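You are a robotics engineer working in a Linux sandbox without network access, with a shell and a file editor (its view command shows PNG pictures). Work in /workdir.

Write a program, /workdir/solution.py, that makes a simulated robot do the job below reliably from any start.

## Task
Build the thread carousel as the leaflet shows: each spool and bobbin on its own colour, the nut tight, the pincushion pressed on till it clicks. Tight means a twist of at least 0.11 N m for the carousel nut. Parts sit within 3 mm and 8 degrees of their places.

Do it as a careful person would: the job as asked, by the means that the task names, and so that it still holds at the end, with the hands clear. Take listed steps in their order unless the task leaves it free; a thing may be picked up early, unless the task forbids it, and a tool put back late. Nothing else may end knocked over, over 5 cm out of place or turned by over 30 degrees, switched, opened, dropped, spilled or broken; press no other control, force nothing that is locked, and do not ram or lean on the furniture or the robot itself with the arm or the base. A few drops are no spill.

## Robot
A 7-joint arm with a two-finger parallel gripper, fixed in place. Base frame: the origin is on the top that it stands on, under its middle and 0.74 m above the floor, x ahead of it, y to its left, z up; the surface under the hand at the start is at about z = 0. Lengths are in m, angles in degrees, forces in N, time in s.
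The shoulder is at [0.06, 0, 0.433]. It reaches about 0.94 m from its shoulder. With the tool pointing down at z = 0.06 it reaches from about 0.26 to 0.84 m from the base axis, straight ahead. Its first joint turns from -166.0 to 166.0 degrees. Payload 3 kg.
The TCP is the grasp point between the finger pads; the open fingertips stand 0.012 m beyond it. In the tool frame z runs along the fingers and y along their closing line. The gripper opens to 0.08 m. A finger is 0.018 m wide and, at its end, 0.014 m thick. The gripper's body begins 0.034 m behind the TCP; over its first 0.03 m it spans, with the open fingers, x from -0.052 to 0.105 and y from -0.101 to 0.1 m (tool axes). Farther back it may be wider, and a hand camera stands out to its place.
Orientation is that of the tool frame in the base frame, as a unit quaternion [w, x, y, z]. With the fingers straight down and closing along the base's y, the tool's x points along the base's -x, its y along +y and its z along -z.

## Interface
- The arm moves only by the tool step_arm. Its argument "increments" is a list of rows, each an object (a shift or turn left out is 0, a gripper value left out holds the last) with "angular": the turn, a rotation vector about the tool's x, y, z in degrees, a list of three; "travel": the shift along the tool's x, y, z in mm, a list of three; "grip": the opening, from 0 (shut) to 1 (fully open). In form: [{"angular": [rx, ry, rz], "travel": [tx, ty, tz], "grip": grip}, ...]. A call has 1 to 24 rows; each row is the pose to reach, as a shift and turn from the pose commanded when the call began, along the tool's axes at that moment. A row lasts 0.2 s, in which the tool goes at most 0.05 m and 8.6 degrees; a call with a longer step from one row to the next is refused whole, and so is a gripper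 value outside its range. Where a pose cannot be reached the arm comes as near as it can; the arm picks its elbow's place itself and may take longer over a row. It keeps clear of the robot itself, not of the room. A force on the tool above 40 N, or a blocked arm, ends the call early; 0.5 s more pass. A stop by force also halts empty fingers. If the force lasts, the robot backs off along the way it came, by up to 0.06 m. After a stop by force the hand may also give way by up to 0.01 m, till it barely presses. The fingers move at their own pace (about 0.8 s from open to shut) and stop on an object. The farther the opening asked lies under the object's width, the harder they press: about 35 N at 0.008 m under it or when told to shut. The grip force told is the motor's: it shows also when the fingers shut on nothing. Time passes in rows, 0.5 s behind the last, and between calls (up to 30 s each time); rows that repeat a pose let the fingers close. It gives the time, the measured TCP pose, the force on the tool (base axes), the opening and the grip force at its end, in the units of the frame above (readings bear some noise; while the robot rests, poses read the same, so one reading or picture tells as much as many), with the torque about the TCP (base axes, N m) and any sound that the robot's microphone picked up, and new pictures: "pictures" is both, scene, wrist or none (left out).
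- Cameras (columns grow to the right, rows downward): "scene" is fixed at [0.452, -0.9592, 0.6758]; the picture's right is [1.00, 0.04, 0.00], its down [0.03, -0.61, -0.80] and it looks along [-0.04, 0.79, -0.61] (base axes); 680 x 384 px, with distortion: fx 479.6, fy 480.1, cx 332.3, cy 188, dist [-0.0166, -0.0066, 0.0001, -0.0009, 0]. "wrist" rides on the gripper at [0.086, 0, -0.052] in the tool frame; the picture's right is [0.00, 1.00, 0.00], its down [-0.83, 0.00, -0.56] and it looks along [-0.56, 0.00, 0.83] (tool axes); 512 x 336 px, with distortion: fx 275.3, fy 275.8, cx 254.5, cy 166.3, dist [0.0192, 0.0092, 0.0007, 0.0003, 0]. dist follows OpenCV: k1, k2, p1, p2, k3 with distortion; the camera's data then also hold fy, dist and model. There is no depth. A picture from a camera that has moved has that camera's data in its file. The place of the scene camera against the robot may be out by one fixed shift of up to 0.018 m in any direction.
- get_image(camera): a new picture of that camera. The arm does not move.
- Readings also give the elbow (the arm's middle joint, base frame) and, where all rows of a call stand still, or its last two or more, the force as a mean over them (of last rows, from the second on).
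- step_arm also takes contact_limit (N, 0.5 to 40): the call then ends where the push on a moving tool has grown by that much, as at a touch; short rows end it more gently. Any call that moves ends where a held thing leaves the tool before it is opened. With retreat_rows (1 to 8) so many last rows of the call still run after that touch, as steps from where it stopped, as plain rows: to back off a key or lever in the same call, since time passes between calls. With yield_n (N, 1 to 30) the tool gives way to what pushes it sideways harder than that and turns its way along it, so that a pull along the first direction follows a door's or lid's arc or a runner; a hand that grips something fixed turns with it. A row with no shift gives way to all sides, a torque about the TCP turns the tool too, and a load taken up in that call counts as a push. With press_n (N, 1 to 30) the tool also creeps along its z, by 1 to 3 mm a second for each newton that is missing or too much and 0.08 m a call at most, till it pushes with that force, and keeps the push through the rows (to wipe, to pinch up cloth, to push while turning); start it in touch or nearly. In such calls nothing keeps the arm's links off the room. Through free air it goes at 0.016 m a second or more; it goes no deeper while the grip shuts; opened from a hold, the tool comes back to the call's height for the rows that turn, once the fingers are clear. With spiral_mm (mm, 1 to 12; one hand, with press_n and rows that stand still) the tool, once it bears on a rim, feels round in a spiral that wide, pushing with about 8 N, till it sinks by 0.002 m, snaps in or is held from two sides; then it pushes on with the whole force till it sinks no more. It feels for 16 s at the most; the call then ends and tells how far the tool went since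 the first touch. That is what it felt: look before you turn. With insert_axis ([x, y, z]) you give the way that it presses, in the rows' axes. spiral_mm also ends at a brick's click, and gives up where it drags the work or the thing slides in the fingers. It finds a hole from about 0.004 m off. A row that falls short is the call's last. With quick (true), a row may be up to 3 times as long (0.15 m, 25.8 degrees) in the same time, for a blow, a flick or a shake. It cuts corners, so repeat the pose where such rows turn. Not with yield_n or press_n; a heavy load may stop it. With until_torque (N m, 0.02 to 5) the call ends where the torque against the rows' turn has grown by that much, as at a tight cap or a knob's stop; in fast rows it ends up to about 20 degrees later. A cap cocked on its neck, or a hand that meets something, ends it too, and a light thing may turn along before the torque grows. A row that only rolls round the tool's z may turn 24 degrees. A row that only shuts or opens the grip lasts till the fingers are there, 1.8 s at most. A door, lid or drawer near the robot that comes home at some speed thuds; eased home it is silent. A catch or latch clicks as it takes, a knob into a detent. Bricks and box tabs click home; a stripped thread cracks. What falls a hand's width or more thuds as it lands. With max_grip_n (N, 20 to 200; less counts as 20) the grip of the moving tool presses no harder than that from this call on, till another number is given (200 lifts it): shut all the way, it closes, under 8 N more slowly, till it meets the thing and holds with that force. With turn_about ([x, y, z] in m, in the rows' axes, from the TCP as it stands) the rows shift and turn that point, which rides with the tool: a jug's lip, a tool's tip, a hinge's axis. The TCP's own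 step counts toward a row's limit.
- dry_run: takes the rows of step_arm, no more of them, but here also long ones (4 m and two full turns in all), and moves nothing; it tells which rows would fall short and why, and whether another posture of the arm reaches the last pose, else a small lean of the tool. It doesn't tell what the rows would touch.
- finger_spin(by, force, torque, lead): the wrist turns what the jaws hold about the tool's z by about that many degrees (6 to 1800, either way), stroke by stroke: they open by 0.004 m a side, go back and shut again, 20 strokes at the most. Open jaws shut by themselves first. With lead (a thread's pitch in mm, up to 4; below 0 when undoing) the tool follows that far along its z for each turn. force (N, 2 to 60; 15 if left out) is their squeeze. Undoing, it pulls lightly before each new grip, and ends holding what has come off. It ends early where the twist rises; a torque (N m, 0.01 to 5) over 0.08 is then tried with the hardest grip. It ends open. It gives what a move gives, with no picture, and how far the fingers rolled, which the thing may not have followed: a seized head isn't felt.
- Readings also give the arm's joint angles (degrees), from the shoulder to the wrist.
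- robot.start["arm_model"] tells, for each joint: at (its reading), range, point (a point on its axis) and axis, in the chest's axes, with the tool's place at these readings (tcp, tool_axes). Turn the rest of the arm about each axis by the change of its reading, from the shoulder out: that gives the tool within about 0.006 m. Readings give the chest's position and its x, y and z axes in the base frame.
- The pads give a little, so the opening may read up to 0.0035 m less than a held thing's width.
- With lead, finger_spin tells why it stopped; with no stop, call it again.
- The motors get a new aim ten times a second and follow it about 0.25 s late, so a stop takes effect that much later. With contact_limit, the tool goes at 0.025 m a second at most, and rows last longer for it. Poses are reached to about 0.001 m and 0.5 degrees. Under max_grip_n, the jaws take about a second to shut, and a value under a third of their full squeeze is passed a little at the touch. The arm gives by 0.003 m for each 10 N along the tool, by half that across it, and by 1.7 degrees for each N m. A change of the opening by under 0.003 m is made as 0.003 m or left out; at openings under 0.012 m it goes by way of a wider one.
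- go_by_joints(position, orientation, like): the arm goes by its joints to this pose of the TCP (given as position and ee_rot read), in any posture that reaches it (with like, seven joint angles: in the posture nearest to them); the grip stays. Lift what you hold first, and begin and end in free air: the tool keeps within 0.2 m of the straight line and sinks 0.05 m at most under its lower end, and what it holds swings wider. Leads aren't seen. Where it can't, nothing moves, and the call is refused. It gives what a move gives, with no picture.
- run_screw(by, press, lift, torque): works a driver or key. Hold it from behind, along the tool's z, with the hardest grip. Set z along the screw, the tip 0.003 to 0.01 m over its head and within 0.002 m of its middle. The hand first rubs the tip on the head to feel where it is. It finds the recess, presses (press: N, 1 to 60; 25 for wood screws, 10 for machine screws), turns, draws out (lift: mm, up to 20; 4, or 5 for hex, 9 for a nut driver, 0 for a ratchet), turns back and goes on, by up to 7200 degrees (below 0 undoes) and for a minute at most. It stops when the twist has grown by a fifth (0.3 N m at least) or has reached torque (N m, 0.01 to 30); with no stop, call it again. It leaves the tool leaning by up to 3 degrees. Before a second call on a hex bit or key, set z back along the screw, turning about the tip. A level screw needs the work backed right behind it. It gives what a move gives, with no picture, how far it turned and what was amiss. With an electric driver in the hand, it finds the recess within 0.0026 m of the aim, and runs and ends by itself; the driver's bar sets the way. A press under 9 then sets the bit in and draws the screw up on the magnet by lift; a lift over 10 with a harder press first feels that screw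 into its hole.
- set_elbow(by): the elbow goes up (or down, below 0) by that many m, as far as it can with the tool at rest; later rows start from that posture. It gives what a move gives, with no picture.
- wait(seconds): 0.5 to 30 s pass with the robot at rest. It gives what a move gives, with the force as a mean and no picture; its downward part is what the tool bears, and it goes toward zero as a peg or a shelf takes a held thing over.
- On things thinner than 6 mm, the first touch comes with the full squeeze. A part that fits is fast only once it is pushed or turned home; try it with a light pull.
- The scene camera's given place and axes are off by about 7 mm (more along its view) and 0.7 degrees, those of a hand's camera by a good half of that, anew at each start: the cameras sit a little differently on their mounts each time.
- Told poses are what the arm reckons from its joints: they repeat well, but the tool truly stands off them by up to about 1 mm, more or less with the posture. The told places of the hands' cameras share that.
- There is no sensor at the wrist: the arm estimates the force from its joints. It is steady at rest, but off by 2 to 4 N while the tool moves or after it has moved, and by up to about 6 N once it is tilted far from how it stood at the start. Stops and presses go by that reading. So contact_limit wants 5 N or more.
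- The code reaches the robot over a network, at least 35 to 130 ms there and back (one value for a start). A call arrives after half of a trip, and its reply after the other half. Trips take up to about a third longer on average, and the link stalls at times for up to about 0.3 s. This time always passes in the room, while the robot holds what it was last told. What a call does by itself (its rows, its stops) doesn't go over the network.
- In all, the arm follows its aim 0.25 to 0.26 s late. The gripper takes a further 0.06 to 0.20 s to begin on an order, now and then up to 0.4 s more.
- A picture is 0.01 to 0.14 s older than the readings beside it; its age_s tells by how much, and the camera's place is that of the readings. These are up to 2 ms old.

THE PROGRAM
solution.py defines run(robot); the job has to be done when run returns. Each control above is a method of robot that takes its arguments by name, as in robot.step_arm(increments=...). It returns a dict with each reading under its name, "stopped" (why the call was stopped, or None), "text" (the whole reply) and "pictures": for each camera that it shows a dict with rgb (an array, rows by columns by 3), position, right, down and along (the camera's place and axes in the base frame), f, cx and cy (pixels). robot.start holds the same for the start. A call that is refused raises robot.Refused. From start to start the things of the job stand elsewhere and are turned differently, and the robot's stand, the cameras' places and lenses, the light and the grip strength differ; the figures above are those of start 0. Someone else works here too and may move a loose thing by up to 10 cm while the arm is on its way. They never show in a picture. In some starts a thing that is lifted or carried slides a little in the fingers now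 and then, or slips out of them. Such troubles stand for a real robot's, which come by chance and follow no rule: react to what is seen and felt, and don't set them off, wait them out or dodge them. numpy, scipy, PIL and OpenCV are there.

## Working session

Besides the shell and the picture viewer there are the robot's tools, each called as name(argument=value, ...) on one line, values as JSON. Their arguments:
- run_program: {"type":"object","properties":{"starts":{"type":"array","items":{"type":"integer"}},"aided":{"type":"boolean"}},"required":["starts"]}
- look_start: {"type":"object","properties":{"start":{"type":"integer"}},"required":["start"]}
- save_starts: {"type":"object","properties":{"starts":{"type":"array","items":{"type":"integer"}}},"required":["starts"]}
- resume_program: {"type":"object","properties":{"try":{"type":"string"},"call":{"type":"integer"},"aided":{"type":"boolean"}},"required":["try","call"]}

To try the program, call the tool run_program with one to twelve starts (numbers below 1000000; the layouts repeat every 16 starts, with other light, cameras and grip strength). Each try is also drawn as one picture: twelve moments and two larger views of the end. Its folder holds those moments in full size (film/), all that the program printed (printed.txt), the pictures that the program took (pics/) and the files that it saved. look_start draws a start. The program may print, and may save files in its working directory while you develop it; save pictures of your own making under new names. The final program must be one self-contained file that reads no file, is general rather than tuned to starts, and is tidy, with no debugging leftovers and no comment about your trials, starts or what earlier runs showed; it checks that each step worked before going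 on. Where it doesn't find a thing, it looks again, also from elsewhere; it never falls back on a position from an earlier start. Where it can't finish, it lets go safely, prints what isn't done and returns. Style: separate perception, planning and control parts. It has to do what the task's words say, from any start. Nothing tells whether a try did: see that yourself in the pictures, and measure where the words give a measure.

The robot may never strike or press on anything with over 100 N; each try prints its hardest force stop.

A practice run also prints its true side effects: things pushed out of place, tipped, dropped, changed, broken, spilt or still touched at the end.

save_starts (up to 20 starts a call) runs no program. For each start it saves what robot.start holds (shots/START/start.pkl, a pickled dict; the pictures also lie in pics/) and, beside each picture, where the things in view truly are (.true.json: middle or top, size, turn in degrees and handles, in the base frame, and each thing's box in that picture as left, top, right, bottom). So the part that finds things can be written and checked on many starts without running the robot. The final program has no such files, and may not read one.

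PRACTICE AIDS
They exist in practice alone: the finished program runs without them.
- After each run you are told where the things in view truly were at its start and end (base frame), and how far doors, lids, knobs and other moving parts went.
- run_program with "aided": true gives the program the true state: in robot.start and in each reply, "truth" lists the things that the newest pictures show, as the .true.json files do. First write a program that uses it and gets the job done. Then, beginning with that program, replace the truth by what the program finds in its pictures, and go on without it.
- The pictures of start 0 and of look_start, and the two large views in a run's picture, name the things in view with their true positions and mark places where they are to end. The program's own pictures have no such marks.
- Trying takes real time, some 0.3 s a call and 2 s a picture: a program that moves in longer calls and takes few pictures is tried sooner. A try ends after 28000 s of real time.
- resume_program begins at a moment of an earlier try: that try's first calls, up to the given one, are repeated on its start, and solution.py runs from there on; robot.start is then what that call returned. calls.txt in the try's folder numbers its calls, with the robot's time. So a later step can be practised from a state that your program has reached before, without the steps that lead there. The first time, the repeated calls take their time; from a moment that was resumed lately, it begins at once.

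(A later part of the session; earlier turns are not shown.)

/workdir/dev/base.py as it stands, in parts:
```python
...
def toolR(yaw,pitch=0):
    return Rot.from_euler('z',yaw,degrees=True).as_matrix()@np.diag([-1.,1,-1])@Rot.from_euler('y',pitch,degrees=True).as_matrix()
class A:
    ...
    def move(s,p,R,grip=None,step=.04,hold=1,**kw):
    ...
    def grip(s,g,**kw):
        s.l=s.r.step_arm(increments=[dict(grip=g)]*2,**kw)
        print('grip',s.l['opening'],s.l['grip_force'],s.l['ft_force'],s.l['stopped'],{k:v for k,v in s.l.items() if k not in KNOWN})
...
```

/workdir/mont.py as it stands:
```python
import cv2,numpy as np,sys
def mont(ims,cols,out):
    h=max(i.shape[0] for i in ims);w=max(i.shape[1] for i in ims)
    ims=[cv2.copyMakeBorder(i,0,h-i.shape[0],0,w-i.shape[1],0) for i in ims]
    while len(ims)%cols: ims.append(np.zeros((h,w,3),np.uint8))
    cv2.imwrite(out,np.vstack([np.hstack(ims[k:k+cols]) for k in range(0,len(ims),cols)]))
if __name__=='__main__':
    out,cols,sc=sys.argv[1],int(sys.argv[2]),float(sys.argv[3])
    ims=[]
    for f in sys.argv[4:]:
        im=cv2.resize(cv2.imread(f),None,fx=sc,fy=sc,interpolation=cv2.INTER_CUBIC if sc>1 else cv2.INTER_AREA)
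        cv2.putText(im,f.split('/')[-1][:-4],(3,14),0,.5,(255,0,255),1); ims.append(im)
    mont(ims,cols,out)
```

View /workdir/v/a.png

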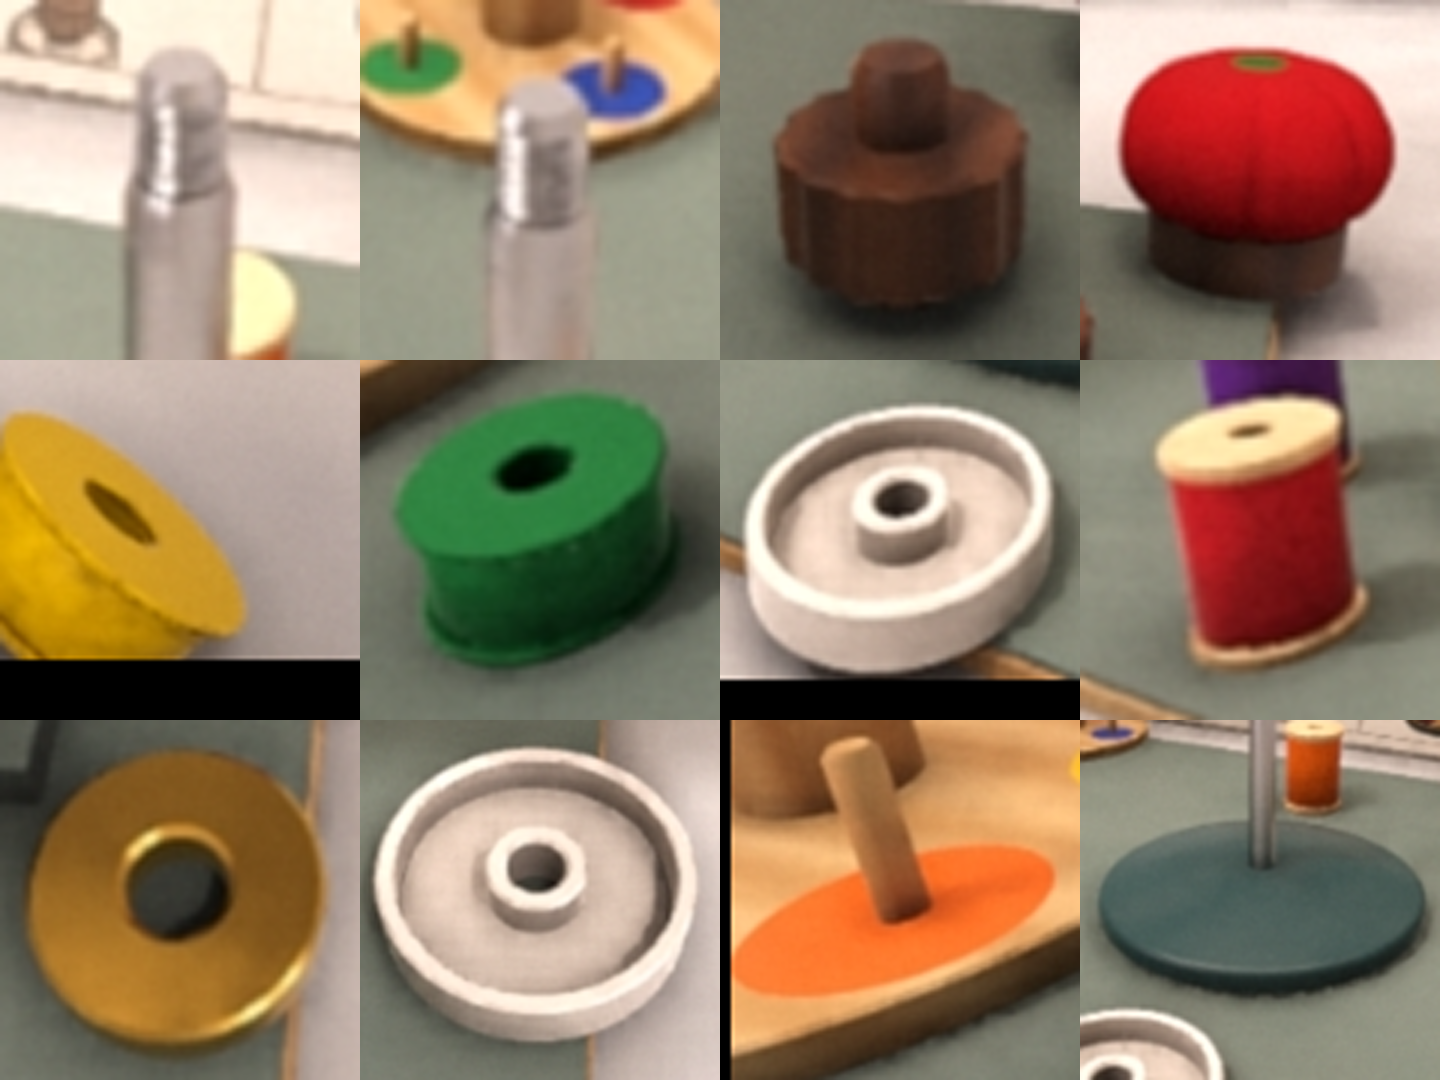

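```bash
cd /workdir; cat > src/00_head.py <<'EOF'
"""Builds the thread carousel shown on the leaflet.

Perception fits solid models of the parts to the wrist camera's pictures.
Planning chooses grasps and hand poses that the arm reaches and that keep
clear of everything seen. Control moves the arm and feels for contact. The
job at the end of the file takes the leaflet's steps in order and checks each.

Lengths are in metres and angles in degrees unless a name says otherwise.
"""
from dataclasses import dataclass, field

import cv2
import numpy as np
from scipy.spatial.transform import Rotation

MM = 0.001
UP = np.array([0.0, 0.0, 1.0])


# =============================================================================
# Geometry
# =============================================================================

def unit(v):
    v = np.asarray(v, float)
    return v / (np.linalg.norm(v, axis=-1, keepdims=True) + 1e-12)


def norm(v):
    return float(np.linalg.norm(v))


def wrap(angle):
    return (angle + 180.0) % 360.0 - 180.0


def heading(v):
    return float(np.degrees(np.arctan2(v[1], v[0])))


def level(angle):
    """The horizontal unit vector with this heading."""
    return np.array([np.cos(np.radians(angle)), np.sin(np.radians(angle)), 0.0])


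def angle_between(a, b):
    return float(np.degrees(np.arccos(np.clip(unit(a) @ unit(b), -1.0, 1.0))))


def rotation(vector):
    """The matrix of a rotation vector in radians."""
    return cv2.Rodrigues(np.asarray(vector, float))[0]


def rotation_vector(matrix):
    return Rotation.from_matrix(matrix).as_rotvec()


def turn(axis, angle):
    return rotation(unit(axis) * np.radians(angle))


def swing(a, b):
    """The smallest rotation that takes direction a to direction b."""
    axis = np.cross(a, b)
    if norm(axis) < 1e-9:
        axis = np.cross(a, [0.6, 0.8, 0.0] if abs(a[2]) > 0.5 else UP)
    return turn(axis, angle_between(a, b))


@dataclass
class Pose:
    p: np.ndarray
    R: np.ndarray = field(default_factory=lambda: np.eye(3))

    def __matmul__(self, other):
        return Pose(self.p + self.R @ other.p, self.R @ other.R)

    @property
    def axis(self):
        return self.R[:, 2]

    def inverse(self):
        return Pose(-self.R.T @ self.p, self.R.T)

    def world(self, points):
        return np.asarray(points) @ self.R.T + self.p

    def local(self, points):
        return (np.asarray(points) - self.p) @ self.R

    def moved(self, shift):
        return Pose(self.p + shift, self.R)

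    def toward(self, other, share):
        way = rotation_vector(self.R.T @ other.R)
        return Pose(self.p + share * (other.p - self.p), self.R @ rotation(share * way))


def tool_axes(yaw, pitch=0.0, roll=0.0):
    """Fingers down, the camera looking along yaw; a positive pitch lifts the camera's side."""
    return (turn(UP, yaw) @ np.diag([-1.0, 1.0, -1.0])
            @ turn([0, 1, 0], pitch) @ turn([1, 0, 0], roll))

EOF
cat > src/10_shapes.py <<'EOF'

# =============================================================================
# The parts
# =============================================================================

class Body:
    """A convex solid of revolution: circles (radius, height) in mm about a vertical axis."""

    def __init__(self, material, circles, at=(0.0, 0.0), weight=1.0):
        self.material, self.weight = material, weight
        self.circles = np.array(circles, float) * MM
        self.at = np.array(at, float) * MM


class Spot:
    """A flat circle in mm on a face that looks up (1) or down (-1): a hole, a rim, a colour dot."""

    def __init__(self, material, radius, height, facing=1, at=(0.0, 0.0), weight=1.0):
        self.material, self.facing, self.weight = material, facing, weight
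        self.radius, self.height = radius * MM, height * MM
        self.at = np.array(at, float) * MM


class Shape:
    """A part's model. Heights are given from its underside; its frame sits at half height."""

    def __init__(self, bodies, spots=(), reversible=False, round_=True):
        self.bodies, self.spots = bodies, list(spots)
        self.reversible, self.round = reversible, round_
        self.height = max(b.circles[:, 1].max() for b in bodies)
        self.radius = max(b.circles[:, 0].max() for b in bodies)
        drums = []
        for body in bodies:
            body.circles[:, 1] -= self.height / 2
            body.points = np.vstack([self.circle(body.at, r, z) for r, z in body.circles])
            for (r0, z0), (r1, z1) in zip(body.circles[:-1], body.circles[1:]):
                drums.append([*body.at, min(r0, r1), z0, z1])
        for spot in self.spots:
            spot.height -= self.height / 2
            spot.points = self.circle(spot.at, spot.radius, spot.height)
        self.drums = np.array(drums)
        self.points = np.vstack([b.points for b in bodies])

    @staticmethod
    def circle(at, radius, height, count=48):
        a = np.linspace(0, 2 * np.pi, count, endpoint=False)
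        radius *= 1 + (np.pi / count) ** 2 / 3
        return np.column_stack([at[0] + radius * np.cos(a), at[1] + radius * np.sin(a),
                                np.full(count, height)])


def drum(material, radius, low, high, **options):
    return Body(material, [(radius, low), (radius, high)], **options)


def spool_shape(colour):
    return Shape([drum("wood", 14.5, 0, 3), drum(colour, 13.5, 3, 39), drum("wood", 14.5, 39, 42)],
                 [Spot("hole", 3.5, 42), Spot("hole", 3.5, 0, -1)], reversible=True)


def bobbin_shape(colour):
    return Shape([drum(colour, 10.3, 0, 1), drum(colour, 9.5, 1, 11), drum(colour, 10.3, 11, 12)],
                 [Spot("hole", 3.0, 12), Spot("hole", 3.0, 0, -1)], reversible=True)


def tier_shape(radius, plate, hub, height, colours, circle, dot, peg, peg_top):
    bodies = [drum("wood", radius, 0, plate), drum("wood", hub, plate, height, weight=0.5)]
    spots = [Spot("hole", 5.5, height, weight=0.5)]
    pegs = {}
    for k, colour in enumerate(colours):
        at = circle * level(360.0 * k / len(colours))[:2]
        bodies.append(Body("wood", [(peg, plate), (peg, peg_top - 2), (peg - 1, peg_top)], at, 0.5))
        spots.append(Spot(colour, dot, plate, at=at))
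        pegs[colour] = np.array([*at, plate - height / 2]) * MM
    shape = Shape(bodies, spots, round_=False)
    shape.pegs, shape.peg_length = pegs, (peg_top - plate) * MM
    return shape


SPOOL_COLOURS = ("red", "orange", "yellow", "green", "blue", "purple")
BOBBIN_COLOURS = ("red", "yellow", "green", "blue")
SHAPES = {
    "foot": Shape([Body("teal", [(62, 0), (62, 7), (60, 9), (10, 10)]), drum("steel", 5, 10, 138),
                   Body("steel", [(4, 138), (4, 152), (3, 154)])]),
    "ring": Shape([Body("brass", [(14.3, 0), (15, 0.7), (15, 7.3), (14.3, 8)])],
                  [Spot("hole", 5.7, 8), Spot("hole", 5.7, 0, -1)], reversible=True),
    "large tier": tier_shape(76, 8, 12, 62, SPOOL_COLOURS, 55, 17, 2.8, 34),
    "small tier": tier_shape(52, 6, 12, 36, BOBBIN_COLOURS, 36, 13, 2.5, 18),
    "dish": Shape([drum("white", 28, 0, 12)],
                  [Spot("white", 25.5, 12), Spot("white", 8.5, 12), Spot("hole", 4.4, 12)]),
    "nut": Shape([drum("brown", 16, 0, 18), Body("brown", [(6, 18), (6, 28), (4.5, 30)])]),
    "pincushion": Shape([drum("brown", 17, 0, 11),
                         Body("red", [(16, 11), (21.5, 15), (24.3, 20), (25, 25), (24, 30),
                                      (21, 35), (15, 39.5), (8, 41.5), (3, 42)])],
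                        [Spot("leaf", 5, 42)]),
    **{f"{colour} spool": spool_shape(colour) for colour in SPOOL_COLOURS},
    **{f"{colour} bobbin": bobbin_shape(colour) for colour in BOBBIN_COLOURS},
}

EOF
cat > dev/meas.py <<'EOF'
import sys,json,glob; sys.path.insert(0,'/workdir')
exec(open('/workdir/src/00_head.py').read()); exec(open('/workdir/src/10_shapes.py').read())
from mont import mont
class View:
    def __init__(s,f,mount):
        j=json.load(open(f[:-4]+'.json')); s.name=f
        s.rgb=cv2.imread(f)[...,::-1].copy()
        u,_,vt=np.linalg.svd(np.column_stack([j['right'],j['down'],j['along']]))
        s.told=Pose(np.array(j['position']),u@vt); s.mount=mount
        s.f=np.array([j['f'],j['fy']]); s.c=np.array([j['cx'],j['cy']]); s.dist=np.array(j['dist'])
        x=s.rgb.astype(np.float32)/255
        s.feat=cv2.GaussianBlur(np.dstack([x.mean(2),x[...,0]-x[...,1],(x[...,0]+x[...,1])/2-x[...,2]]),(0,0),.6)
    @property
    def pose(s): return s.told@s.mount
    def project(s,P):
        q=s.pose.local(P); z=np.maximum(q[:,2],1e-3); x=q[:,0]/z; y=q[:,1]/z; r2=np.minimum(x*x+y*y,4)
        k1,k2,p1,p2,k3=s.dist; k=1+r2*(k1+r2*k2)
        return np.column_stack([x*k+2*p1*x*y+p2*(r2+2*x*x),y*k+p1*(r2+2*y*y)+2*p2*x*y])*s.f+s.c
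    def ray(s,uv):
        K=np.array([[s.f[0],0,s.c[0]],[0,s.f[1],s.c[1]],[0,0,1]])
        n=cv2.undistortPoints(np.array(uv,float).reshape(-1,1,2),K,s.dist).reshape(-1,2)
        return unit(np.column_stack([n,np.ones(len(n))]))@s.pose.R.T
def hidden(drums,P,eye):
    d=eye-P; o=P[:,None,:2]-drums[None,:,:2]; r=drums[:,2]-.25*MM
    a=(d[:,:2]**2).sum(1)[:,None]+1e-12; b=(o*d[:,None,:2]).sum(2); c=(o**2).sum(2)-r*r
    disc=b*b-a*c; s=np.sqrt(np.maximum(disc,0)); t0=(-b-s)/a; t1=(-b+s)/a
    dz=np.where(np.abs(d[:,2])<1e-9,1e-9,d[:,2])[:,None]
    u0=(drums[:,3]+.1*MM-P[:,2:])/dz; u1=(drums[:,4]-.1*MM-P[:,2:])/dz
    lo=np.maximum(np.maximum(t0,np.minimum(u0,u1)),0); hi=np.minimum(np.minimum(t1,np.maximum(u0,u1)),1)
    return ((disc>0)&(hi>lo)).any(1)
def contour(shape,pose,v,step=2.):
    eye=pose.local(v.pose.p); out=[]
    for k,b in enumerate(shape.bodies+shape.spots):
        if isinstance(b,Spot) and unit(eye-b.points.mean(0))[2]*b.facing<.15: continue
        uv=v.project(pose.world(b.points)); h=cv2.convexHull(uv.astype(np.float32),returnPoints=False)[:,0]; h=np.append(h,h[0])
        seg=np.diff(uv[h],axis=0); L=np.linalg.norm(seg,axis=1); cum=np.append(0,np.cumsum(L))
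        n=int(np.clip(cum[-1]/step,8,300)); s=(np.arange(n)+.5)*cum[-1]/n; i=np.searchsorted(cum,s)-1; f=((s-cum[i])/L[i])[:,None]
        P=b.points[h[i]]*(1-f)+b.points[h[i+1]]*f; t=unit(seg[i]); N=np.column_stack([t[:,1],-t[:,0]])
        tag=np.where(f[:,0]<.5,h[i],h[i+1])//48
        rad=unit(np.column_stack([P[:,:2]-b.at,np.zeros(n)]))
        out.append((P,N,np.full(n,k),tag,rad,np.full(n,b.weight)))
    P,N,K,T,rad,W=[np.concatenate(x) for x in zip(*out)]
    ok=~hidden(shape.drums,P,eye); Pw=pose.world(P); uv=v.project(Pw)
    ok&=(uv[:,0]>4)&(uv[:,0]<507)&(uv[:,1]>4)&(uv[:,1]<331)&(v.pose.local(Pw)[:,2]>.03)
    ok&=~((uv[:,1]>238)&((uv[:,0]<152)|(uv[:,0]>350)))
    return Pw[ok],uv[ok],N[ok],K[ok],T[ok],rad[ok]@pose.R.T,W[ok]
def measure(v,uv,N,sig):
    t=np.arange(-int(2.5*sig+2),int(2.5*sig+2)+.1,.5)
    m=(uv[:,None]+t[None,:,None]*N[:,None]).astype(np.float32)
    pr=cv2.remap(v.feat,m[...,0],m[...,1],cv2.INTER_CUBIC,borderMode=cv2.BORDER_REPLICATE)
    g=np.linalg.norm(pr[:,2:]-pr[:,:-2],axis=2); t=t[1:-1]
    pk=(g[:,1:-1]>=g[:,:-2])&(g[:,1:-1]>g[:,2:])
    sc=np.sqrt(g[:,1:-1])*pk*np.exp(-.5*(t[1:-1]/sig)**2); i=sc.argmax(1)+1; r=np.arange(len(i))
    a,b,c=g[r,i-1],g[r,i],g[r,i+1]; d=t[i]+.25*np.clip((a-c)/np.minimum(a-2*b+c,-1e-9),-2,2)
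    return d,b*(sc.max(1)>0)
def rows(shape,pose,v,sig):
    P,uv,N,K,T,rad,W=contour(shape,pose,v)
    if len(P)<5: return None
    d,st=measure(v,uv,N,sig); cam=v.pose; q=cam.local(P)
    g=np.column_stack([N*v.f/q[:,2:],-(N*v.f*q[:,:2]).sum(1)/q[:,2]**2])
    Jc=-np.hstack([g,np.cross(q,g)]); gw=g@cam.R.T
    Jp=np.hstack([gw,np.cross(P-pose.p,gw)])
    w=W*st**2/(st**2+.04**2)/(1+(d/(.5*sig))**2)
    return dict(d=d,w=w,Jp=Jp,Jc=Jc,K=K,T=T,Jr=(gw*rad).sum(1),Jz=gw@pose.axis,uv=uv)
def draw(v,shape,pose,size=360):
    P,uv,*_=contour(shape,pose,v,1.5)
    if len(P)<5: return None
    c=(uv.max(0)+uv.min(0))/2; r=(uv.max(0)-uv.min(0)).max()/2+8; s=size/2/r
    M=np.array([[s,0,size/2-s*c[0]],[0,s,size/2-s*c[1]]])
    im=cv2.warpAffine(v.rgb[...,::-1],M,(size,size),flags=cv2.INTER_CUBIC)
    for p in (uv-c)*s+size/2: cv2.circle(im,(int(round(p[0])),int(round(p[1]))),1,(255,255,0),-1)
    return im
def views_of(run,mount): return [View(f,mount) for f in sorted(glob.glob(f'/workdir/runs/{run}/pics/*wrist.png'))]
EOF
cat > dev/m1.py <<'EOF'
from meas import *
from scipy.optimize import least_squares
mount=Pose(np.zeros(3)); V=views_of('003_start0',mount)[1:10]
# colour dots by hue, ellipse centres -> bundle adjust
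H={'red':(176,3),'orange':(9,3),'yellow':(23,3),'green':(68,12),'blue':(117,8),'purple':(142,10)}
obs=[]
for v in V:
    hsv=cv2.cvtColor(v.rgb,cv2.COLOR_RGB2HSV).astype(int); c=v.project(np.array([[.639,-.265,.016]]))[0]
    for k,(col,(h,dh)) in enumerate(H.items()):
        m=((np.abs((hsv[...,0]-h+90)%180-90)<=dh+1)&(hsv[...,1]>(175 if k<3 else 110))).astype(np.uint8)
        m=cv2.morphologyEx(m,cv2.MORPH_OPEN,np.ones((3,3)))
        cs=[x for x in cv2.findContours(m,0,1)[0] if cv2.contourArea(x)>300]
        if not cs: continue
        x=min(cs,key=lambda x:np.linalg.norm(x[:,0].mean(0)-c)); e=cv2.fitEllipse(cv2.convexHull(x)); 
        r=v.ray([e[0]])[0]; p=v.pose.p+r*(.016-v.pose.p[2])/r[2]
        print(v.name[-13:-10],col,np.round(p[:2]-[.639,-.265],4),round(heading(p[:2]-[.639,-.265])),round(norm(p[:2]-[.639,-.265])*1000,1),end=' | ') if v is V[0] or v is V[7] else 0
    print()
EOF
cd dev; python3 m1.py | grep .
```

```text
002 red [-0.0433 -0.0377] -139 57.4 | 002 orange [ 0.0092 -0.0516] -80 52.4 | 002 green [0.0336 0.0394] 49 51.8 | 002 blue [-0.0191  0.0534] 110 56.7 | 002 purple [-0.0576  0.0148] 166 59.5 | 
011 red [-0.0374 -0.0354] -137 51.5 | 011 orange [ 0.0151 -0.0497] -73 52.0 | 011 yellow [ 0.0539 -0.0104] -11 54.9 | 011 green [0.0397 0.042 ] 47 57.8 | 011 blue [-0.0132  0.0561] 103 57.6 | 011 purple [-0.0514  0.0174] 161 54.3 | 
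```

```bash
cd /workdir/dev; cat >> meas.py <<'EOF'
def step_pose(pose,x): return Pose(pose.p+x[:3],rotation(x[3:6])@pose.R)
def fit(shape,pose,V,mount=None,sigs=(6,5,4,3,2,2,1.5,1.5,1.2),dims=False,lock=None):
    for sig in sigs:
        R=[r for r in (rows(shape,pose,v,sig) for v in V) if r]
        c=lambda k:np.concatenate([r[k] for r in R]); d,w,K,T=c('d'),c('w'),c('K'),c('T')
        J=np.hstack([c('Jp'),c('Jc')*(mount is not None)])
        pri=[1e2]*3+[1.]*3+[1e4]*3+[1e2]*3
        if lock=='up': pri[3]=pri[4]=1e12
        if lock=='all': pri[2]=1e14;pri[3]=pri[4]=1e12
        keys=sorted(set(zip(K,T)))
        if dims:
            J=np.hstack([J]+[np.column_stack([c('Jr')*((K==k)&(T==t)),c('Jz')*((K==k)&(T==t))]) for k,t in keys]); pri+=[2e6]*(2*len(keys))
        x=np.linalg.solve(J.T@(J*w[:,None])+np.diag(pri),J.T@(w*d))
        if dims:
            al=shape.bodies+shape.spots
            for n,(k,t) in enumerate(keys):
                b=al[k]; r,z=(b.circles[t] if isinstance(b,Body) else (b.radius,b.height)); m=(K==k)&(T==t)
                if np.any(b.at) and abs(b.at[1])>1e-4 and b.at[1]>0: continue
                print('   %s %s r %.2f->%.2f z %.2f->%.2f n%d'%(type(b).__name__,b.material,r*1e3,(r+x[12+2*n])*1e3,(z+shape.height/2)*1e3,(z+shape.height/2+x[13+2*n])*1e3,w[m].sum()))
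            return pose
        pose=step_pose(pose,x)
        if mount is not None: mount.p=mount.p+mount.R@x[6:9]; mount.R=mount.R@rotation(x[9:12])
    print('pose',np.round(pose.p*1e3,2),np.round(np.degrees(rotation_vector(pose.R)),2),'rms',np.sqrt((w*d*d).sum()/w.sum()).round(3))
    return pose
EOF
cat > m2.py <<'EOF'
from meas import *
import pickle
mount=Pose(np.zeros(3)); V=views_of('003_start0',mount); V2=views_of('002_start0',mount)
S=SHAPES['large tier']; p=Pose(np.array([.639,-.265,.039]),turn(UP,-135))
p=fit(S,p,V[1:10],mount,sigs=(8,8,6,6,5,4,3,3,2,2,1.5,1.5,1.2))
print(mount.p*1e3,np.degrees(rotation_vector(mount.R)))
fit(S,p,V[1:10],mount,sigs=(2,),dims=True)
for v in V[1:10]: fit(S,p,[v],sigs=(2,1.5,1.2,1.2))
mont([draw(v,S,p,480) for v in V[1:10:3]+[V[14],V[16],V[17]]],3,'/workdir/v/a.png')
pickle.dump((mount.p,mount.R),open('mount0.pkl','wb'))
EOF
python3 m2.py
```

```text
pose [ 638.52 -265.35   39.55] [ 1.400e-01 -4.000e-02 -1.351e+02] rms 0.522
[ 2.59039299  2.15503106 -1.99282598] [-0.29362217 -0.30988651  0.13676255]
   Body wood r 76.00->75.25 z 0.00->-0.12 n198
   Body wood r 76.00->75.86 z 8.00->7.43 n1569
   Body wood r 12.00->12.56 z 8.00->7.83 n49
   Body wood r 12.00->12.46 z 62.00->61.79 n83
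   Body wood r 2.80->2.90 z 8.00->8.05 n31
   Body wood r 2.80->2.93 z 32.00->32.11 n34
   Body wood r 1.80->1.83 z 34.00->34.06 n3
   Body wood r 2.80->2.98 z 8.00->8.27 n36
   Body wood r 2.80->3.00 z 32.00->32.11 n32
   Body wood r 1.80->1.88 z 34.00->34.03 n2
   Body wood r 2.80->2.93 z 8.00->8.33 n38
   Body wood r 2.80->2.96 z 32.00->31.99 n36
   Body wood r 1.80->1.74 z 34.00->33.96 n1
   Body wood r 2.80->2.80 z 8.00->8.25 n36
   Body wood r 2.80->2.87 z 32.00->32.19 n37
   Body wood r 1.80->1.82 z 34.00->34.08 n1
   Spot hole r 5.50->5.27 z 62.00->61.28 n75
   Spot red r 17.00->17.68 z 8.00->7.90 n267
   Spot green r 17.00->17.63 z 8.00->8.00 n295
   Spot blue r 17.00->17.67 z 8.00->7.95 n303
   Spot purple r 17.00->17.75 z 8.00->7.92 n273
pose [ 638.58 -265.45   39.62] [ 7.0000e-02  8.0000e-02 -1.3495e+02] rms 0.539
pose [ 638.6  -265.31   39.52] [ 1.000e-01 -5.000e-02 -1.351e+02] rms 0.496
pose [ 638.59 -265.19   39.43] [-2.0000e-02 -3.0000e-02 -1.3507e+02] rms 0.519
pose [ 638.54 -265.32   39.71] [ 8.0000e-02 -1.7000e-01 -1.3514e+02] rms 0.481
pose [ 638.42 -265.73   39.34] [ 6.0000e-02  2.0000e-01 -1.3506e+02] rms 0.552
pose [ 638.42 -265.2    39.62] [ 1.2000e-01 -2.0000e-01 -1.3512e+02] rms 0.454
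pose [ 638.42 -265.7    39.26] [ 3.8000e-01 -1.0000e-01 -1.3509e+02] rms 0.544
pose [ 638.55 -265.41   39.79] [   0.17    0.18 -135.07] rms 0.474
pose [ 638.5  -265.29   39.4 ] [ 1.5000e-01 -1.1000e-01 -1.3502e+02] rms 0.559
```

View /workdir/v/a.png

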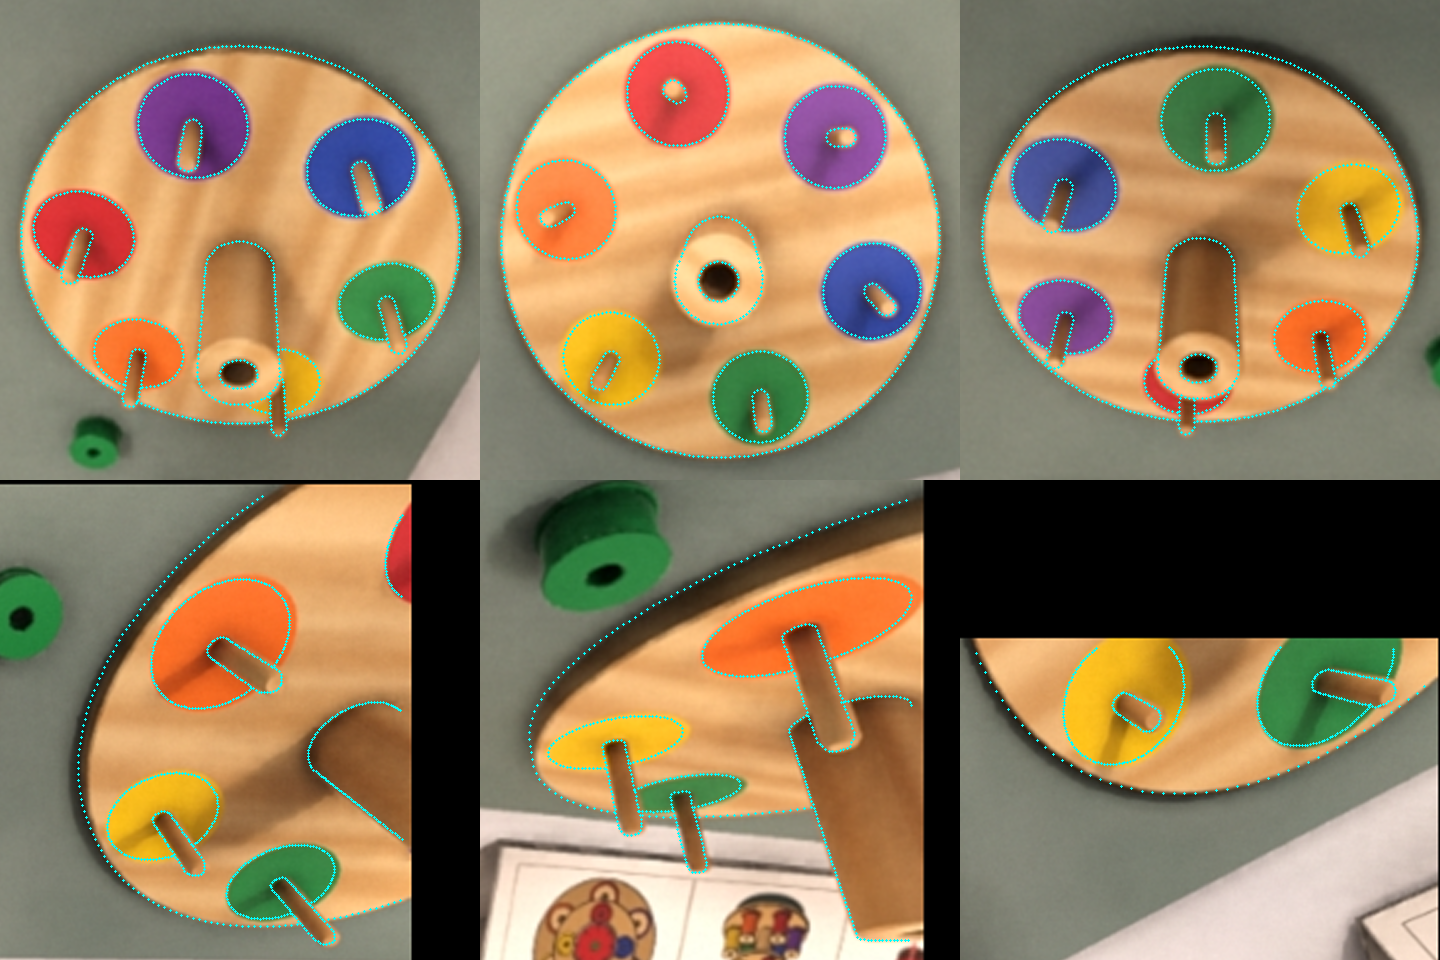

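```bash
cd /workdir/dev; sed -i 's/tier_shape(76, 8, 12, 62, SPOOL_COLOURS, 55, 17, 2.8, 34)/tier_shape(76, 8, 12.5, 62, SPOOL_COLOURS, 55, 17.6, 2.95, 34)/' ../src/10_shapes.py; cat > m3.py <<'EOF'
from meas import *
import pickle
mount=Pose(*pickle.load(open('mount0.pkl','rb'))); V=views_of('003_start0',mount)[1:-2]+views_of('002_start0',mount)[1:]
ims=[]
for name,p,yaw,lock in [('foot',[.472,-.191,.085],0,'all'),('small tier',[.429,.054,.026],44,'all'),('red spool',[.314,-.181,.029],0,'all'),('green bobbin',[.686,-.362,.014],0,'all'),('ring',[.457,-.341,.012],0,'all'),('dish',[.398,-.284,.014],0,'all'),('nut',[.747,-.356,.023],0,'all'),('pincushion',[.82,-.326,.028],0,None)]:
    S=SHAPES[name]; p=Pose(np.array(p),turn(UP,yaw)); print(name)
    ok=[v for v in V if len(contour(S,p,v)[0])>30 and norm(v.pose.p-p.p)<.33]; ok.sort(key=lambda v:norm(v.pose.p-p.p))
    p=fit(S,p,ok,sigs=(3,3,2,2,1.5),lock=lock); fit(S,p,ok,sigs=(2.5,),dims=True,lock=lock)
    ims+=[draw(v,S,p,300) for v in (ok+ok)[:3]][:3]
mont(ims,6,'/workdir/v/a.png')
EOF
python3 m3.py
```

```text
foot
pose [ 471.99 -190.73   85.  ] [ 0.    0.   -3.24] rms 0.534
   Body teal r 62.00->61.92 z 0.00->0.20 n294
   Body teal r 62.00->62.05 z 7.00->7.09 n533
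   Body teal r 60.00->59.95 z 9.00->9.52 n84
   Body steel r 5.00->4.89 z 10.00->10.36 n393
   Body steel r 5.00->4.90 z 138.00->138.33 n150
   Body steel r 4.00->4.15 z 138.00->137.90 n25
   Body steel r 4.00->3.79 z 152.00->152.24 n37
   Body steel r 3.00->3.03 z 154.00->153.91 n19
small tier
pose [430.96  53.11  26.  ] [-0.   -0.   43.61] rms 0.626
   Body wood r 52.00->51.87 z 0.00->1.66 n104
   Body wood r 52.00->52.41 z 6.00->6.44 n150
   Body wood r 12.00->12.55 z 6.00->6.01 n9
   Body wood r 12.00->12.37 z 36.00->36.13 n12
   Body wood r 2.50->2.37 z 6.00->6.38 n5
   Body wood r 2.50->2.69 z 16.00->16.04 n3
   Body wood r 1.50->1.50 z 18.00->17.97 n1
   Body wood r 2.50->2.43 z 6.00->6.09 n4
   Body wood r 2.50->2.76 z 16.00->16.25 n3
   Body wood r 1.50->1.86 z 18.00->18.19 n0
   Body wood r 2.50->2.20 z 6.00->6.37 n4
   Body wood r 2.50->2.66 z 16.00->16.13 n4
   Body wood r 1.50->1.51 z 18.00->18.00 n0
   Spot hole r 5.50->5.24 z 36.00->35.10 n9
   Spot red r 13.00->13.29 z 6.00->7.23 n45
   Spot green r 13.00->13.31 z 6.00->6.38 n67
   Spot blue r 13.00->13.22 z 6.00->7.32 n57
red spool
pose [ 313.17 -181.8    29.  ] [  0.    -0.   -10.53] rms 0.594
   Body wood r 14.50->14.18 z 0.00->1.03 n33
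   Body wood r 14.50->14.65 z 3.00->3.00 n14
   Body red r 13.50->13.28 z 3.00->2.50 n81
   Body red r 13.50->13.41 z 39.00->39.01 n32
   Body wood r 14.50->14.32 z 39.00->39.11 n72
   Body wood r 14.50->14.60 z 42.00->42.48 n77
   Spot hole r 3.50->3.31 z 42.00->42.33 n31
green bobbin
pose [ 684.79 -362.81   14.  ] [ -0.     0.   -10.74] rms 0.607
   Body green r 10.30->9.96 z 0.00->0.16 n144
   Body green r 10.30->10.25 z 1.00->1.33 n32
   Body green r 9.50->9.62 z 1.00->0.83 n161
   Body green r 9.50->9.48 z 11.00->11.01 n9
   Body green r 10.30->10.21 z 11.00->11.65 n149
   Body green r 10.30->10.41 z 12.00->11.77 n211
   Spot hole r 3.00->2.86 z 12.00->12.01 n114
ring
pose [ 457.25 -341.29   12.  ] [-0.   -0.   -1.52] rms 0.769
   Body brass r 14.30->13.96 z 0.00->0.37 n4
   Body brass r 15.00->14.46 z 0.70->0.25 n50
   Body brass r 15.00->14.92 z 7.30->7.59 n94
   Body brass r 14.30->14.04 z 8.00->8.47 n12
   Spot hole r 5.70->5.35 z 8.00->7.83 n71
dish
pose [ 397.95 -284.14   14.  ] [ 0.    0.   -1.81] rms 0.728
   Body white r 28.00->27.79 z 0.00->0.18 n83
   Body white r 28.00->27.92 z 12.00->12.06 n159
   Spot white r 25.50->25.15 z 12.00->11.82 n171
   Spot white r 8.50->8.70 z 12.00->11.88 n63
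   Spot hole r 4.40->4.96 z 12.00->11.59 n29
nut
pose [ 747.06 -356.42   23.  ] [-0.   -0.    2.15] rms 0.775
   Body brown r 16.00->15.38 z 0.00->0.35 n111
   Body brown r 16.00->15.36 z 18.00->19.33 n223
   Body brown r 6.00->5.74 z 18.00->19.00 n34
   Body brown r 6.00->6.00 z 28.00->28.64 n44
   Body brown r 4.50->5.29 z 30.00->29.94 n27
pincushion
pose [ 819.48 -327.77   28.44] [-1.13  0.81  3.43] rms 0.576
   Body brown r 17.00->17.41 z 0.00->0.45 n127
   Body brown r 17.00->18.08 z 11.00->11.00 n3
   Body red r 16.00->16.25 z 11.00->11.41 n23
   Body red r 21.50->21.52 z 15.00->15.53 n109
   Body red r 24.30->24.10 z 20.00->19.89 n95
   Body red r 25.00->25.00 z 25.00->25.19 n73
   Body red r 24.00->24.04 z 30.00->30.25 n71
   Body red r 21.00->21.08 z 35.00->35.17 n103
   Body red r 15.00->15.51 z 39.50->38.91 n29
   Body red r 8.00->7.84 z 41.50->40.75 n11
   Spot leaf r 5.00->4.75 z 42.00->41.47 n69
```

View /workdir/v/a.png

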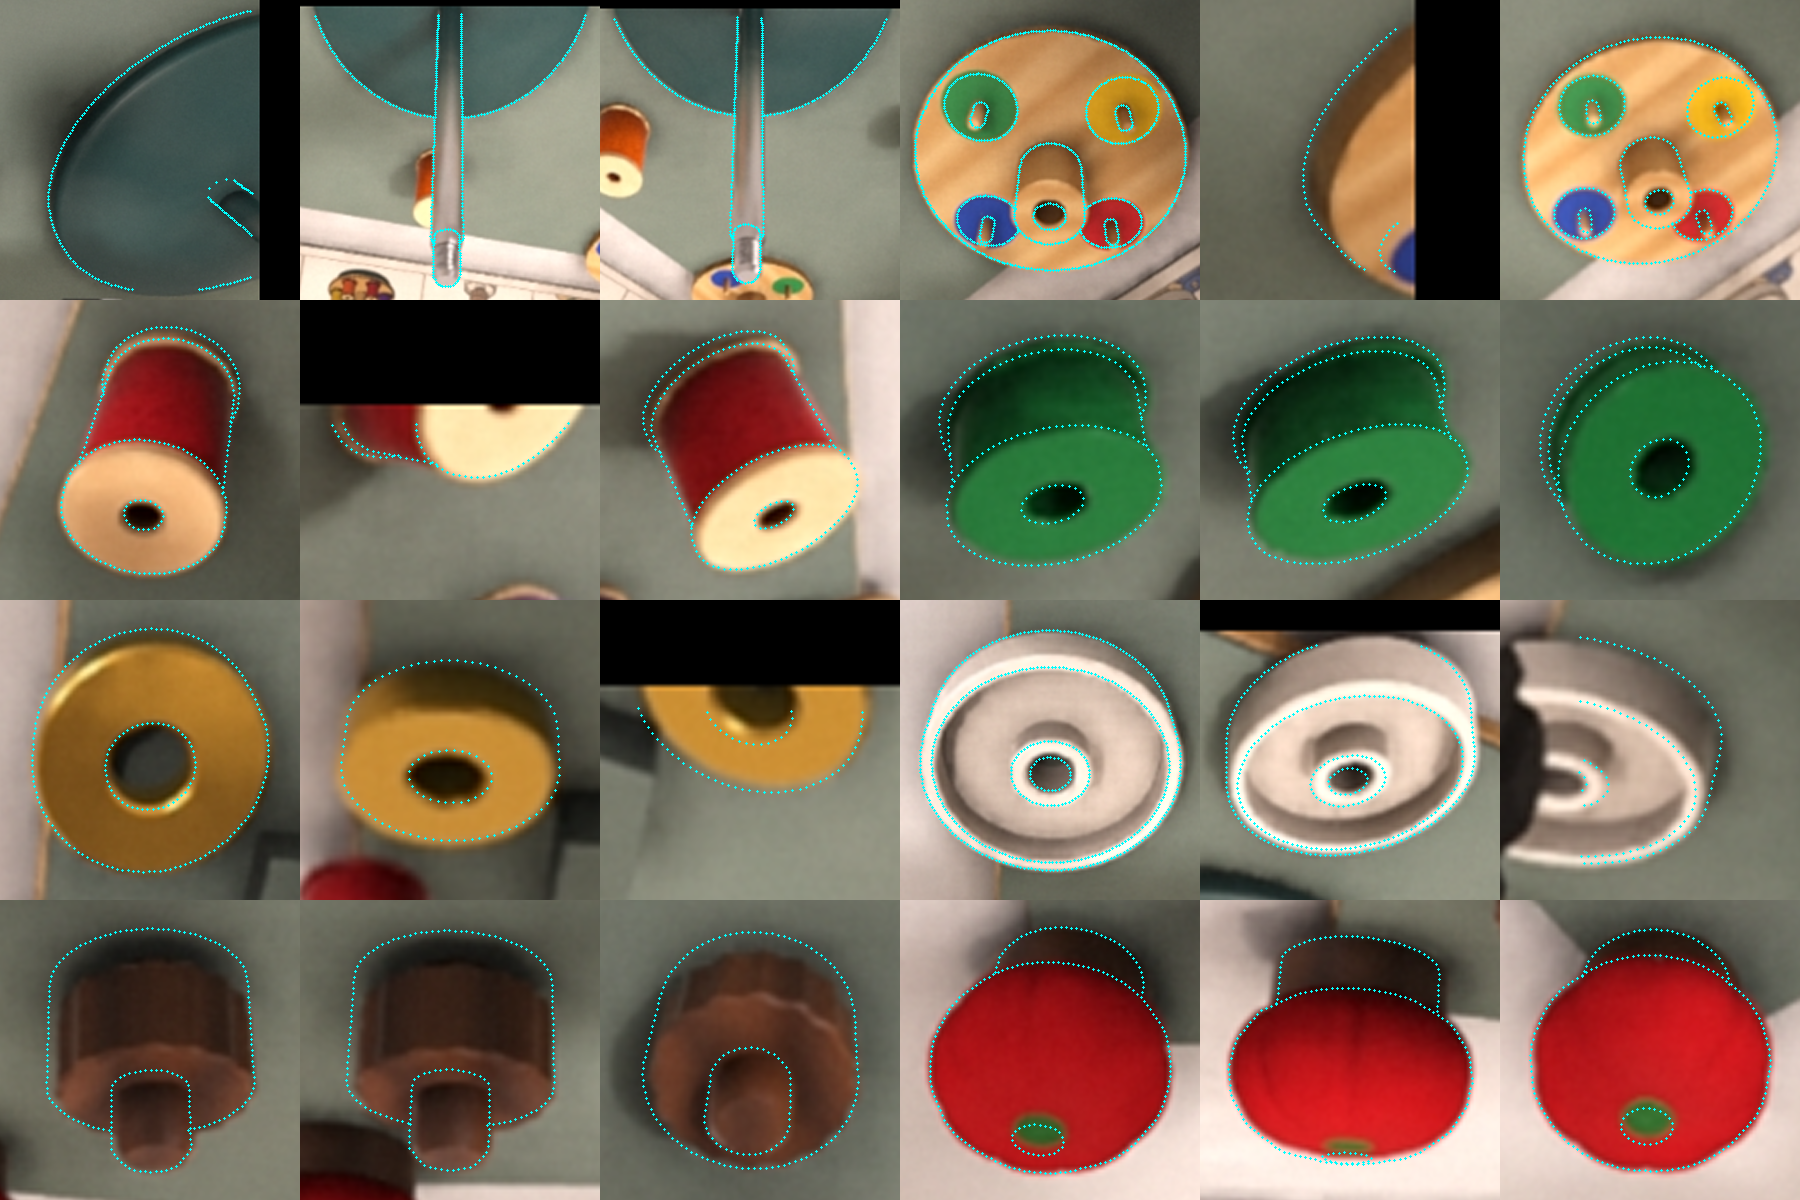

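```bash
cd /workdir; cat > solution.py <<'EOF'
import sys; sys.path.insert(0,'/workdir/dev')
from base import *
def tr(a,name,near=None):
    L=[t for t in a.l['truth'] if name in t['name']]
    if near is not None: L.sort(key=lambda t:np.linalg.norm(np.array(t['centre'][:2])-near[:2]))
    print('TRUTH',L[:1]); return L[0] if L else None
def pick(a,c,z,yaw,w,look=True):
    R=toolR(yaw); a.move([c[0],c[1],.24],R,grip=min(1,(w+.016)/.08))
    a.move([c[0],c[1],z+.05],R,pictures='wrist'); a.move([c[0],c[1],z],R); a.move([c[0],c[1],z],R)
    a.grip(0,max_grip_n=25); a.move([c[0],c[1],.24],R,pictures='wrist')
F=np.array([.487,.262])
def put(a,z0,z1,w,yaw=0,rel=True):
    R=toolR(yaw); a.move([*F,max(.24,z0)],R); a.move([*F,z0],R); a.move([*F,z0],R,pictures='wrist')
    a.move([*F,z1],R,contact_limit=6,step=.005)
    if rel:
        a.grip((w+.012)/.08,pictures='wrist'); a.move([*F,.24],R,pictures='both')
def run(robot):
    a=A(robot)
    th=robot.start['truth']; 
    for t in th: print(t['name'],t['centre'],t['yaw'],t['tilt'])
    rings=sorted([t['centre'] for t in th if 'ring' in t['name']],key=lambda c:-c[0])
    g=lambda n:[t['centre'] for t in th if n in t['name']][0]
    pick(a,rings[0],.021,0,.03); put(a,.185,.135,.03); tr(a,'ring',F)
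    pick(a,g('large'),.064,0,.025); put(a,.225,.135,.025); tr(a,'large')
    pick(a,rings[1],.021,20,.03); put(a,.185,.135,.03); tr(a,'ring',F)
    pick(a,g('small'),.040,0,.025); put(a,.205,.135,.025); tr(a,'small')
    pick(a,g('dish'),.022,0,.056); put(a,.185,.14,.056); tr(a,'dish')
    a.move([.7,.35,.24],toolR(20),grip=1)
    a.move([.76,.37,.13],toolR(20),pictures='wrist'); tr(a,'nut');tr(a,'cushion')
EOF
```

```text
(no output)
```

run_program(starts=[14], aided=true)

```text
start 14: the program ran to its end; ended at 102 s after 62 calls; force stops 3, the hardest at 40 N; side effects: none; picture: runs/004_start14/film.png
truly, at the start (base frame, m): carousel foot middle [0.487, 0.262, 0.085], turned 0.0 degrees; bearing ring middle [0.23, 0.147, 0.012], turned -25.0 degrees; bearing ring middle [0.291, 0.239, 0.012], turned -155.0 degrees; large tier middle [0.657, 0.327, 0.039], turned 0.0 degrees; cotton spool middle [0.577, 0.167, 0.029], turned -28.0 degrees; cotton spool middle [0.449, 0.161, 0.029], turned 86.0 degrees; cotton spool middle [0.344, 0.114, 0.021], turned -38.0 degrees; cotton spool middle [0.212, 0.211, 0.029], turned 179.0 degrees; cotton spool middle [0.349, 0.272, 0.029], turned 74.0 degrees; cotton spool middle [0.24, 0.38, 0.029], turned -149.0 degrees; small tier middle [0.382, 0.367, 0.026], turned 0.0 degrees; machine bobbin middle [0.272, 0.118, 0.01], turned 0.0 degrees; machine bobbin middle [0.686, 0.218, 0.014], turned -112.0 degrees; machine bobbin middle [0.764, 0.237, 0.014], turned 144.0 degrees; machine bobbin middle [0.817, 0.192, 0.018], turned 57.0 degrees; button dish middle [0.502, 0.382, 0.014], turned 0.0 degrees
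truly, at the end (base frame, m): carousel foot middle [0.487, 0.262, 0.085], turned 0.0 degrees; bearing ring middle [0.23, 0.147, 0.012], turned -25.0 degrees; large tier middle [0.487, 0.262, 0.063], turned 0.0 degrees; cotton spool middle [0.577, 0.167, 0.029], turned -28.0 degrees; cotton spool middle [0.449, 0.161, 0.029], turned 86.0 degrees; cotton spool middle [0.344, 0.114, 0.021], turned -38.0 degrees; cotton spool middle [0.212, 0.211, 0.029], turned 179.0 degrees; cotton spool middle [0.349, 0.272, 0.029], turned 74.0 degrees; cotton spool middle [0.24, 0.38, 0.029], turned -149.0 degrees; small tier middle [0.487, 0.262, 0.112], turned 6.0 degrees; machine bobbin middle [0.272, 0.118, 0.01], turned 0.0 degrees; machine bobbin middle [0.686, 0.218, 0.014], turned -112.0 degrees; machine bobbin middle [0.764, 0.237, 0.014], turned 144.0 degrees; machine bobbin middle [0.817, 0.192, 0.018], turned 57.0 degrees; button dish middle [0.502, 0.382, 0.014], turned 0.0 degrees; carousel nut middle [0.82, 0.274, 0.023], turned -38.0 degrees
, 55.0, 40.6, 10.2] F [0.3, -0.2, 3.4] 0.0716 0.1 {'stops so far': '3, the hardest at 40 N', 'stopped in row 2': 'the force on the tool passed its limit at 40 N (the readings are from after the stop); the commanded pose is now the measured one'}
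grip 0.0 13.4 [-0.3, -0.2, 1.2] None {'mean force': [-0.09, -0.04, 2.62], 'stops so far': '3, the hardest at 40 N'}
t 89.5 p [0.5023, 0.3826, 0.2403] err [0.3 0.6 0.3] None [-84.0, -38.8, 122.0, 117.1, 44.0, 49.2, 12.5] F [0.7, -0.2, 0.2] 0.0 13.6 {'stops so far': '3, the hardest at 40 N'}
t 91.1 p [0.4865, 0.2617, 0.2398] err [-0.5 -0.3 -0.2] None [-79.9, -28.2, 113.5, 134.8, 41.6, 41.2, 2.5] F [-0.3, 1.3, 0.9] 0.0 13.3 {'stops so far': '3, the hardest at 40 N'}
t 92.4 p [0.4871, 0.2623, 0.1849] err [ 0.1  0.3 -0.1] None [-88.9, -34.5, 124.6, 133.1, 50.9, 37.2, -3.4] F [-0.1, -0.3, 1.7] 0.0 13.5 {'stops so far': '3, the hardest at 40 N'}
t 93.4 p [0.487, 0.2623, 0.185] err [0.  0.3 0. ] None [-88.9, -34.5, 124.6, 133.1, 50.8, 37.2, -3.4] F [-0.2, -0.1, 1.7] 0.0 13.3 {'stops so far': '3, the hardest at 40 N'}
t 95.1 p [0.4871, 0.2627, 0.1741] err [ 0.1  0.7 34.1] stopped in row 5: the force on the tool changed by as much as was asked; the commanded pose now lies on the row's line, as far along as the tool got [-89.9, -36.0, 126.2, 132.7, 52.5, 36.3, -4.2] F [-1.9, 0.7, 4.2] 0.0 13.5 {'stops so far': '3, the hardest at 40 N', 'stopped in row 5': "the force on the tool changed by as much as was asked; the commanded pose now lies on the row's line, as far along as the tool got"}
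grip 0.0684 0.0 [-0.8, -0.7, 0.6] None {'mean force': [-1.1, -0.2, 1.69], 'stops so far': '3, the hardest at 40 N'}
t 98.0 p [0.4867, 0.2617, 0.2399] err [-0.3 -0.3 -0.1] None [-79.3, -28.8, 112.8, 134.8, 42.5, 41.4, 1.9] F [-1.0, 0.6, 0.8] 0.0684 0.1 {'stops so far': '3, the hardest at 40 N'}
TRUTH [{'name': 'button dish', 'centre': [0.502, 0.382, 0.014], 'size': [0.056, 0.056, 0.012], 'yaw': 0.0, 'tilt': 0, 'foot_top_z': [0.008, 0.02]}]
t 100.0 p [0.6997, 0.3497, 0.2396] err [-0.3 -0.3 -0.4] None [-118.3, -56.3, 132.5, 78.5, 42.9, 63.9, -12.0] F [-2.3, 0.1, 0.7] 0.08 0.0 {'stops so far': '3, the hardest at 40 N'}
t 101.6 p [0.7603, 0.3708, 0.1308] err [0.3 0.8 0.8] None [-135.1, -80.6, 137.5, 42.0, 45.5, 68.5, -4.2] F [-1.4, 0.0, -0.4] 0.08 0.1 {'stops so far': '3, the hardest at 40 N'}
TRUTH [{'name': 'carousel nut', 'centre': [0.82, 0.274, 0.023], 'size': [0.03, 0.03, 0.03], 'yaw': -38.0, 'tilt': 0, 'foot_top_z': [0.008, 0.038]}]
TRUTH []
```

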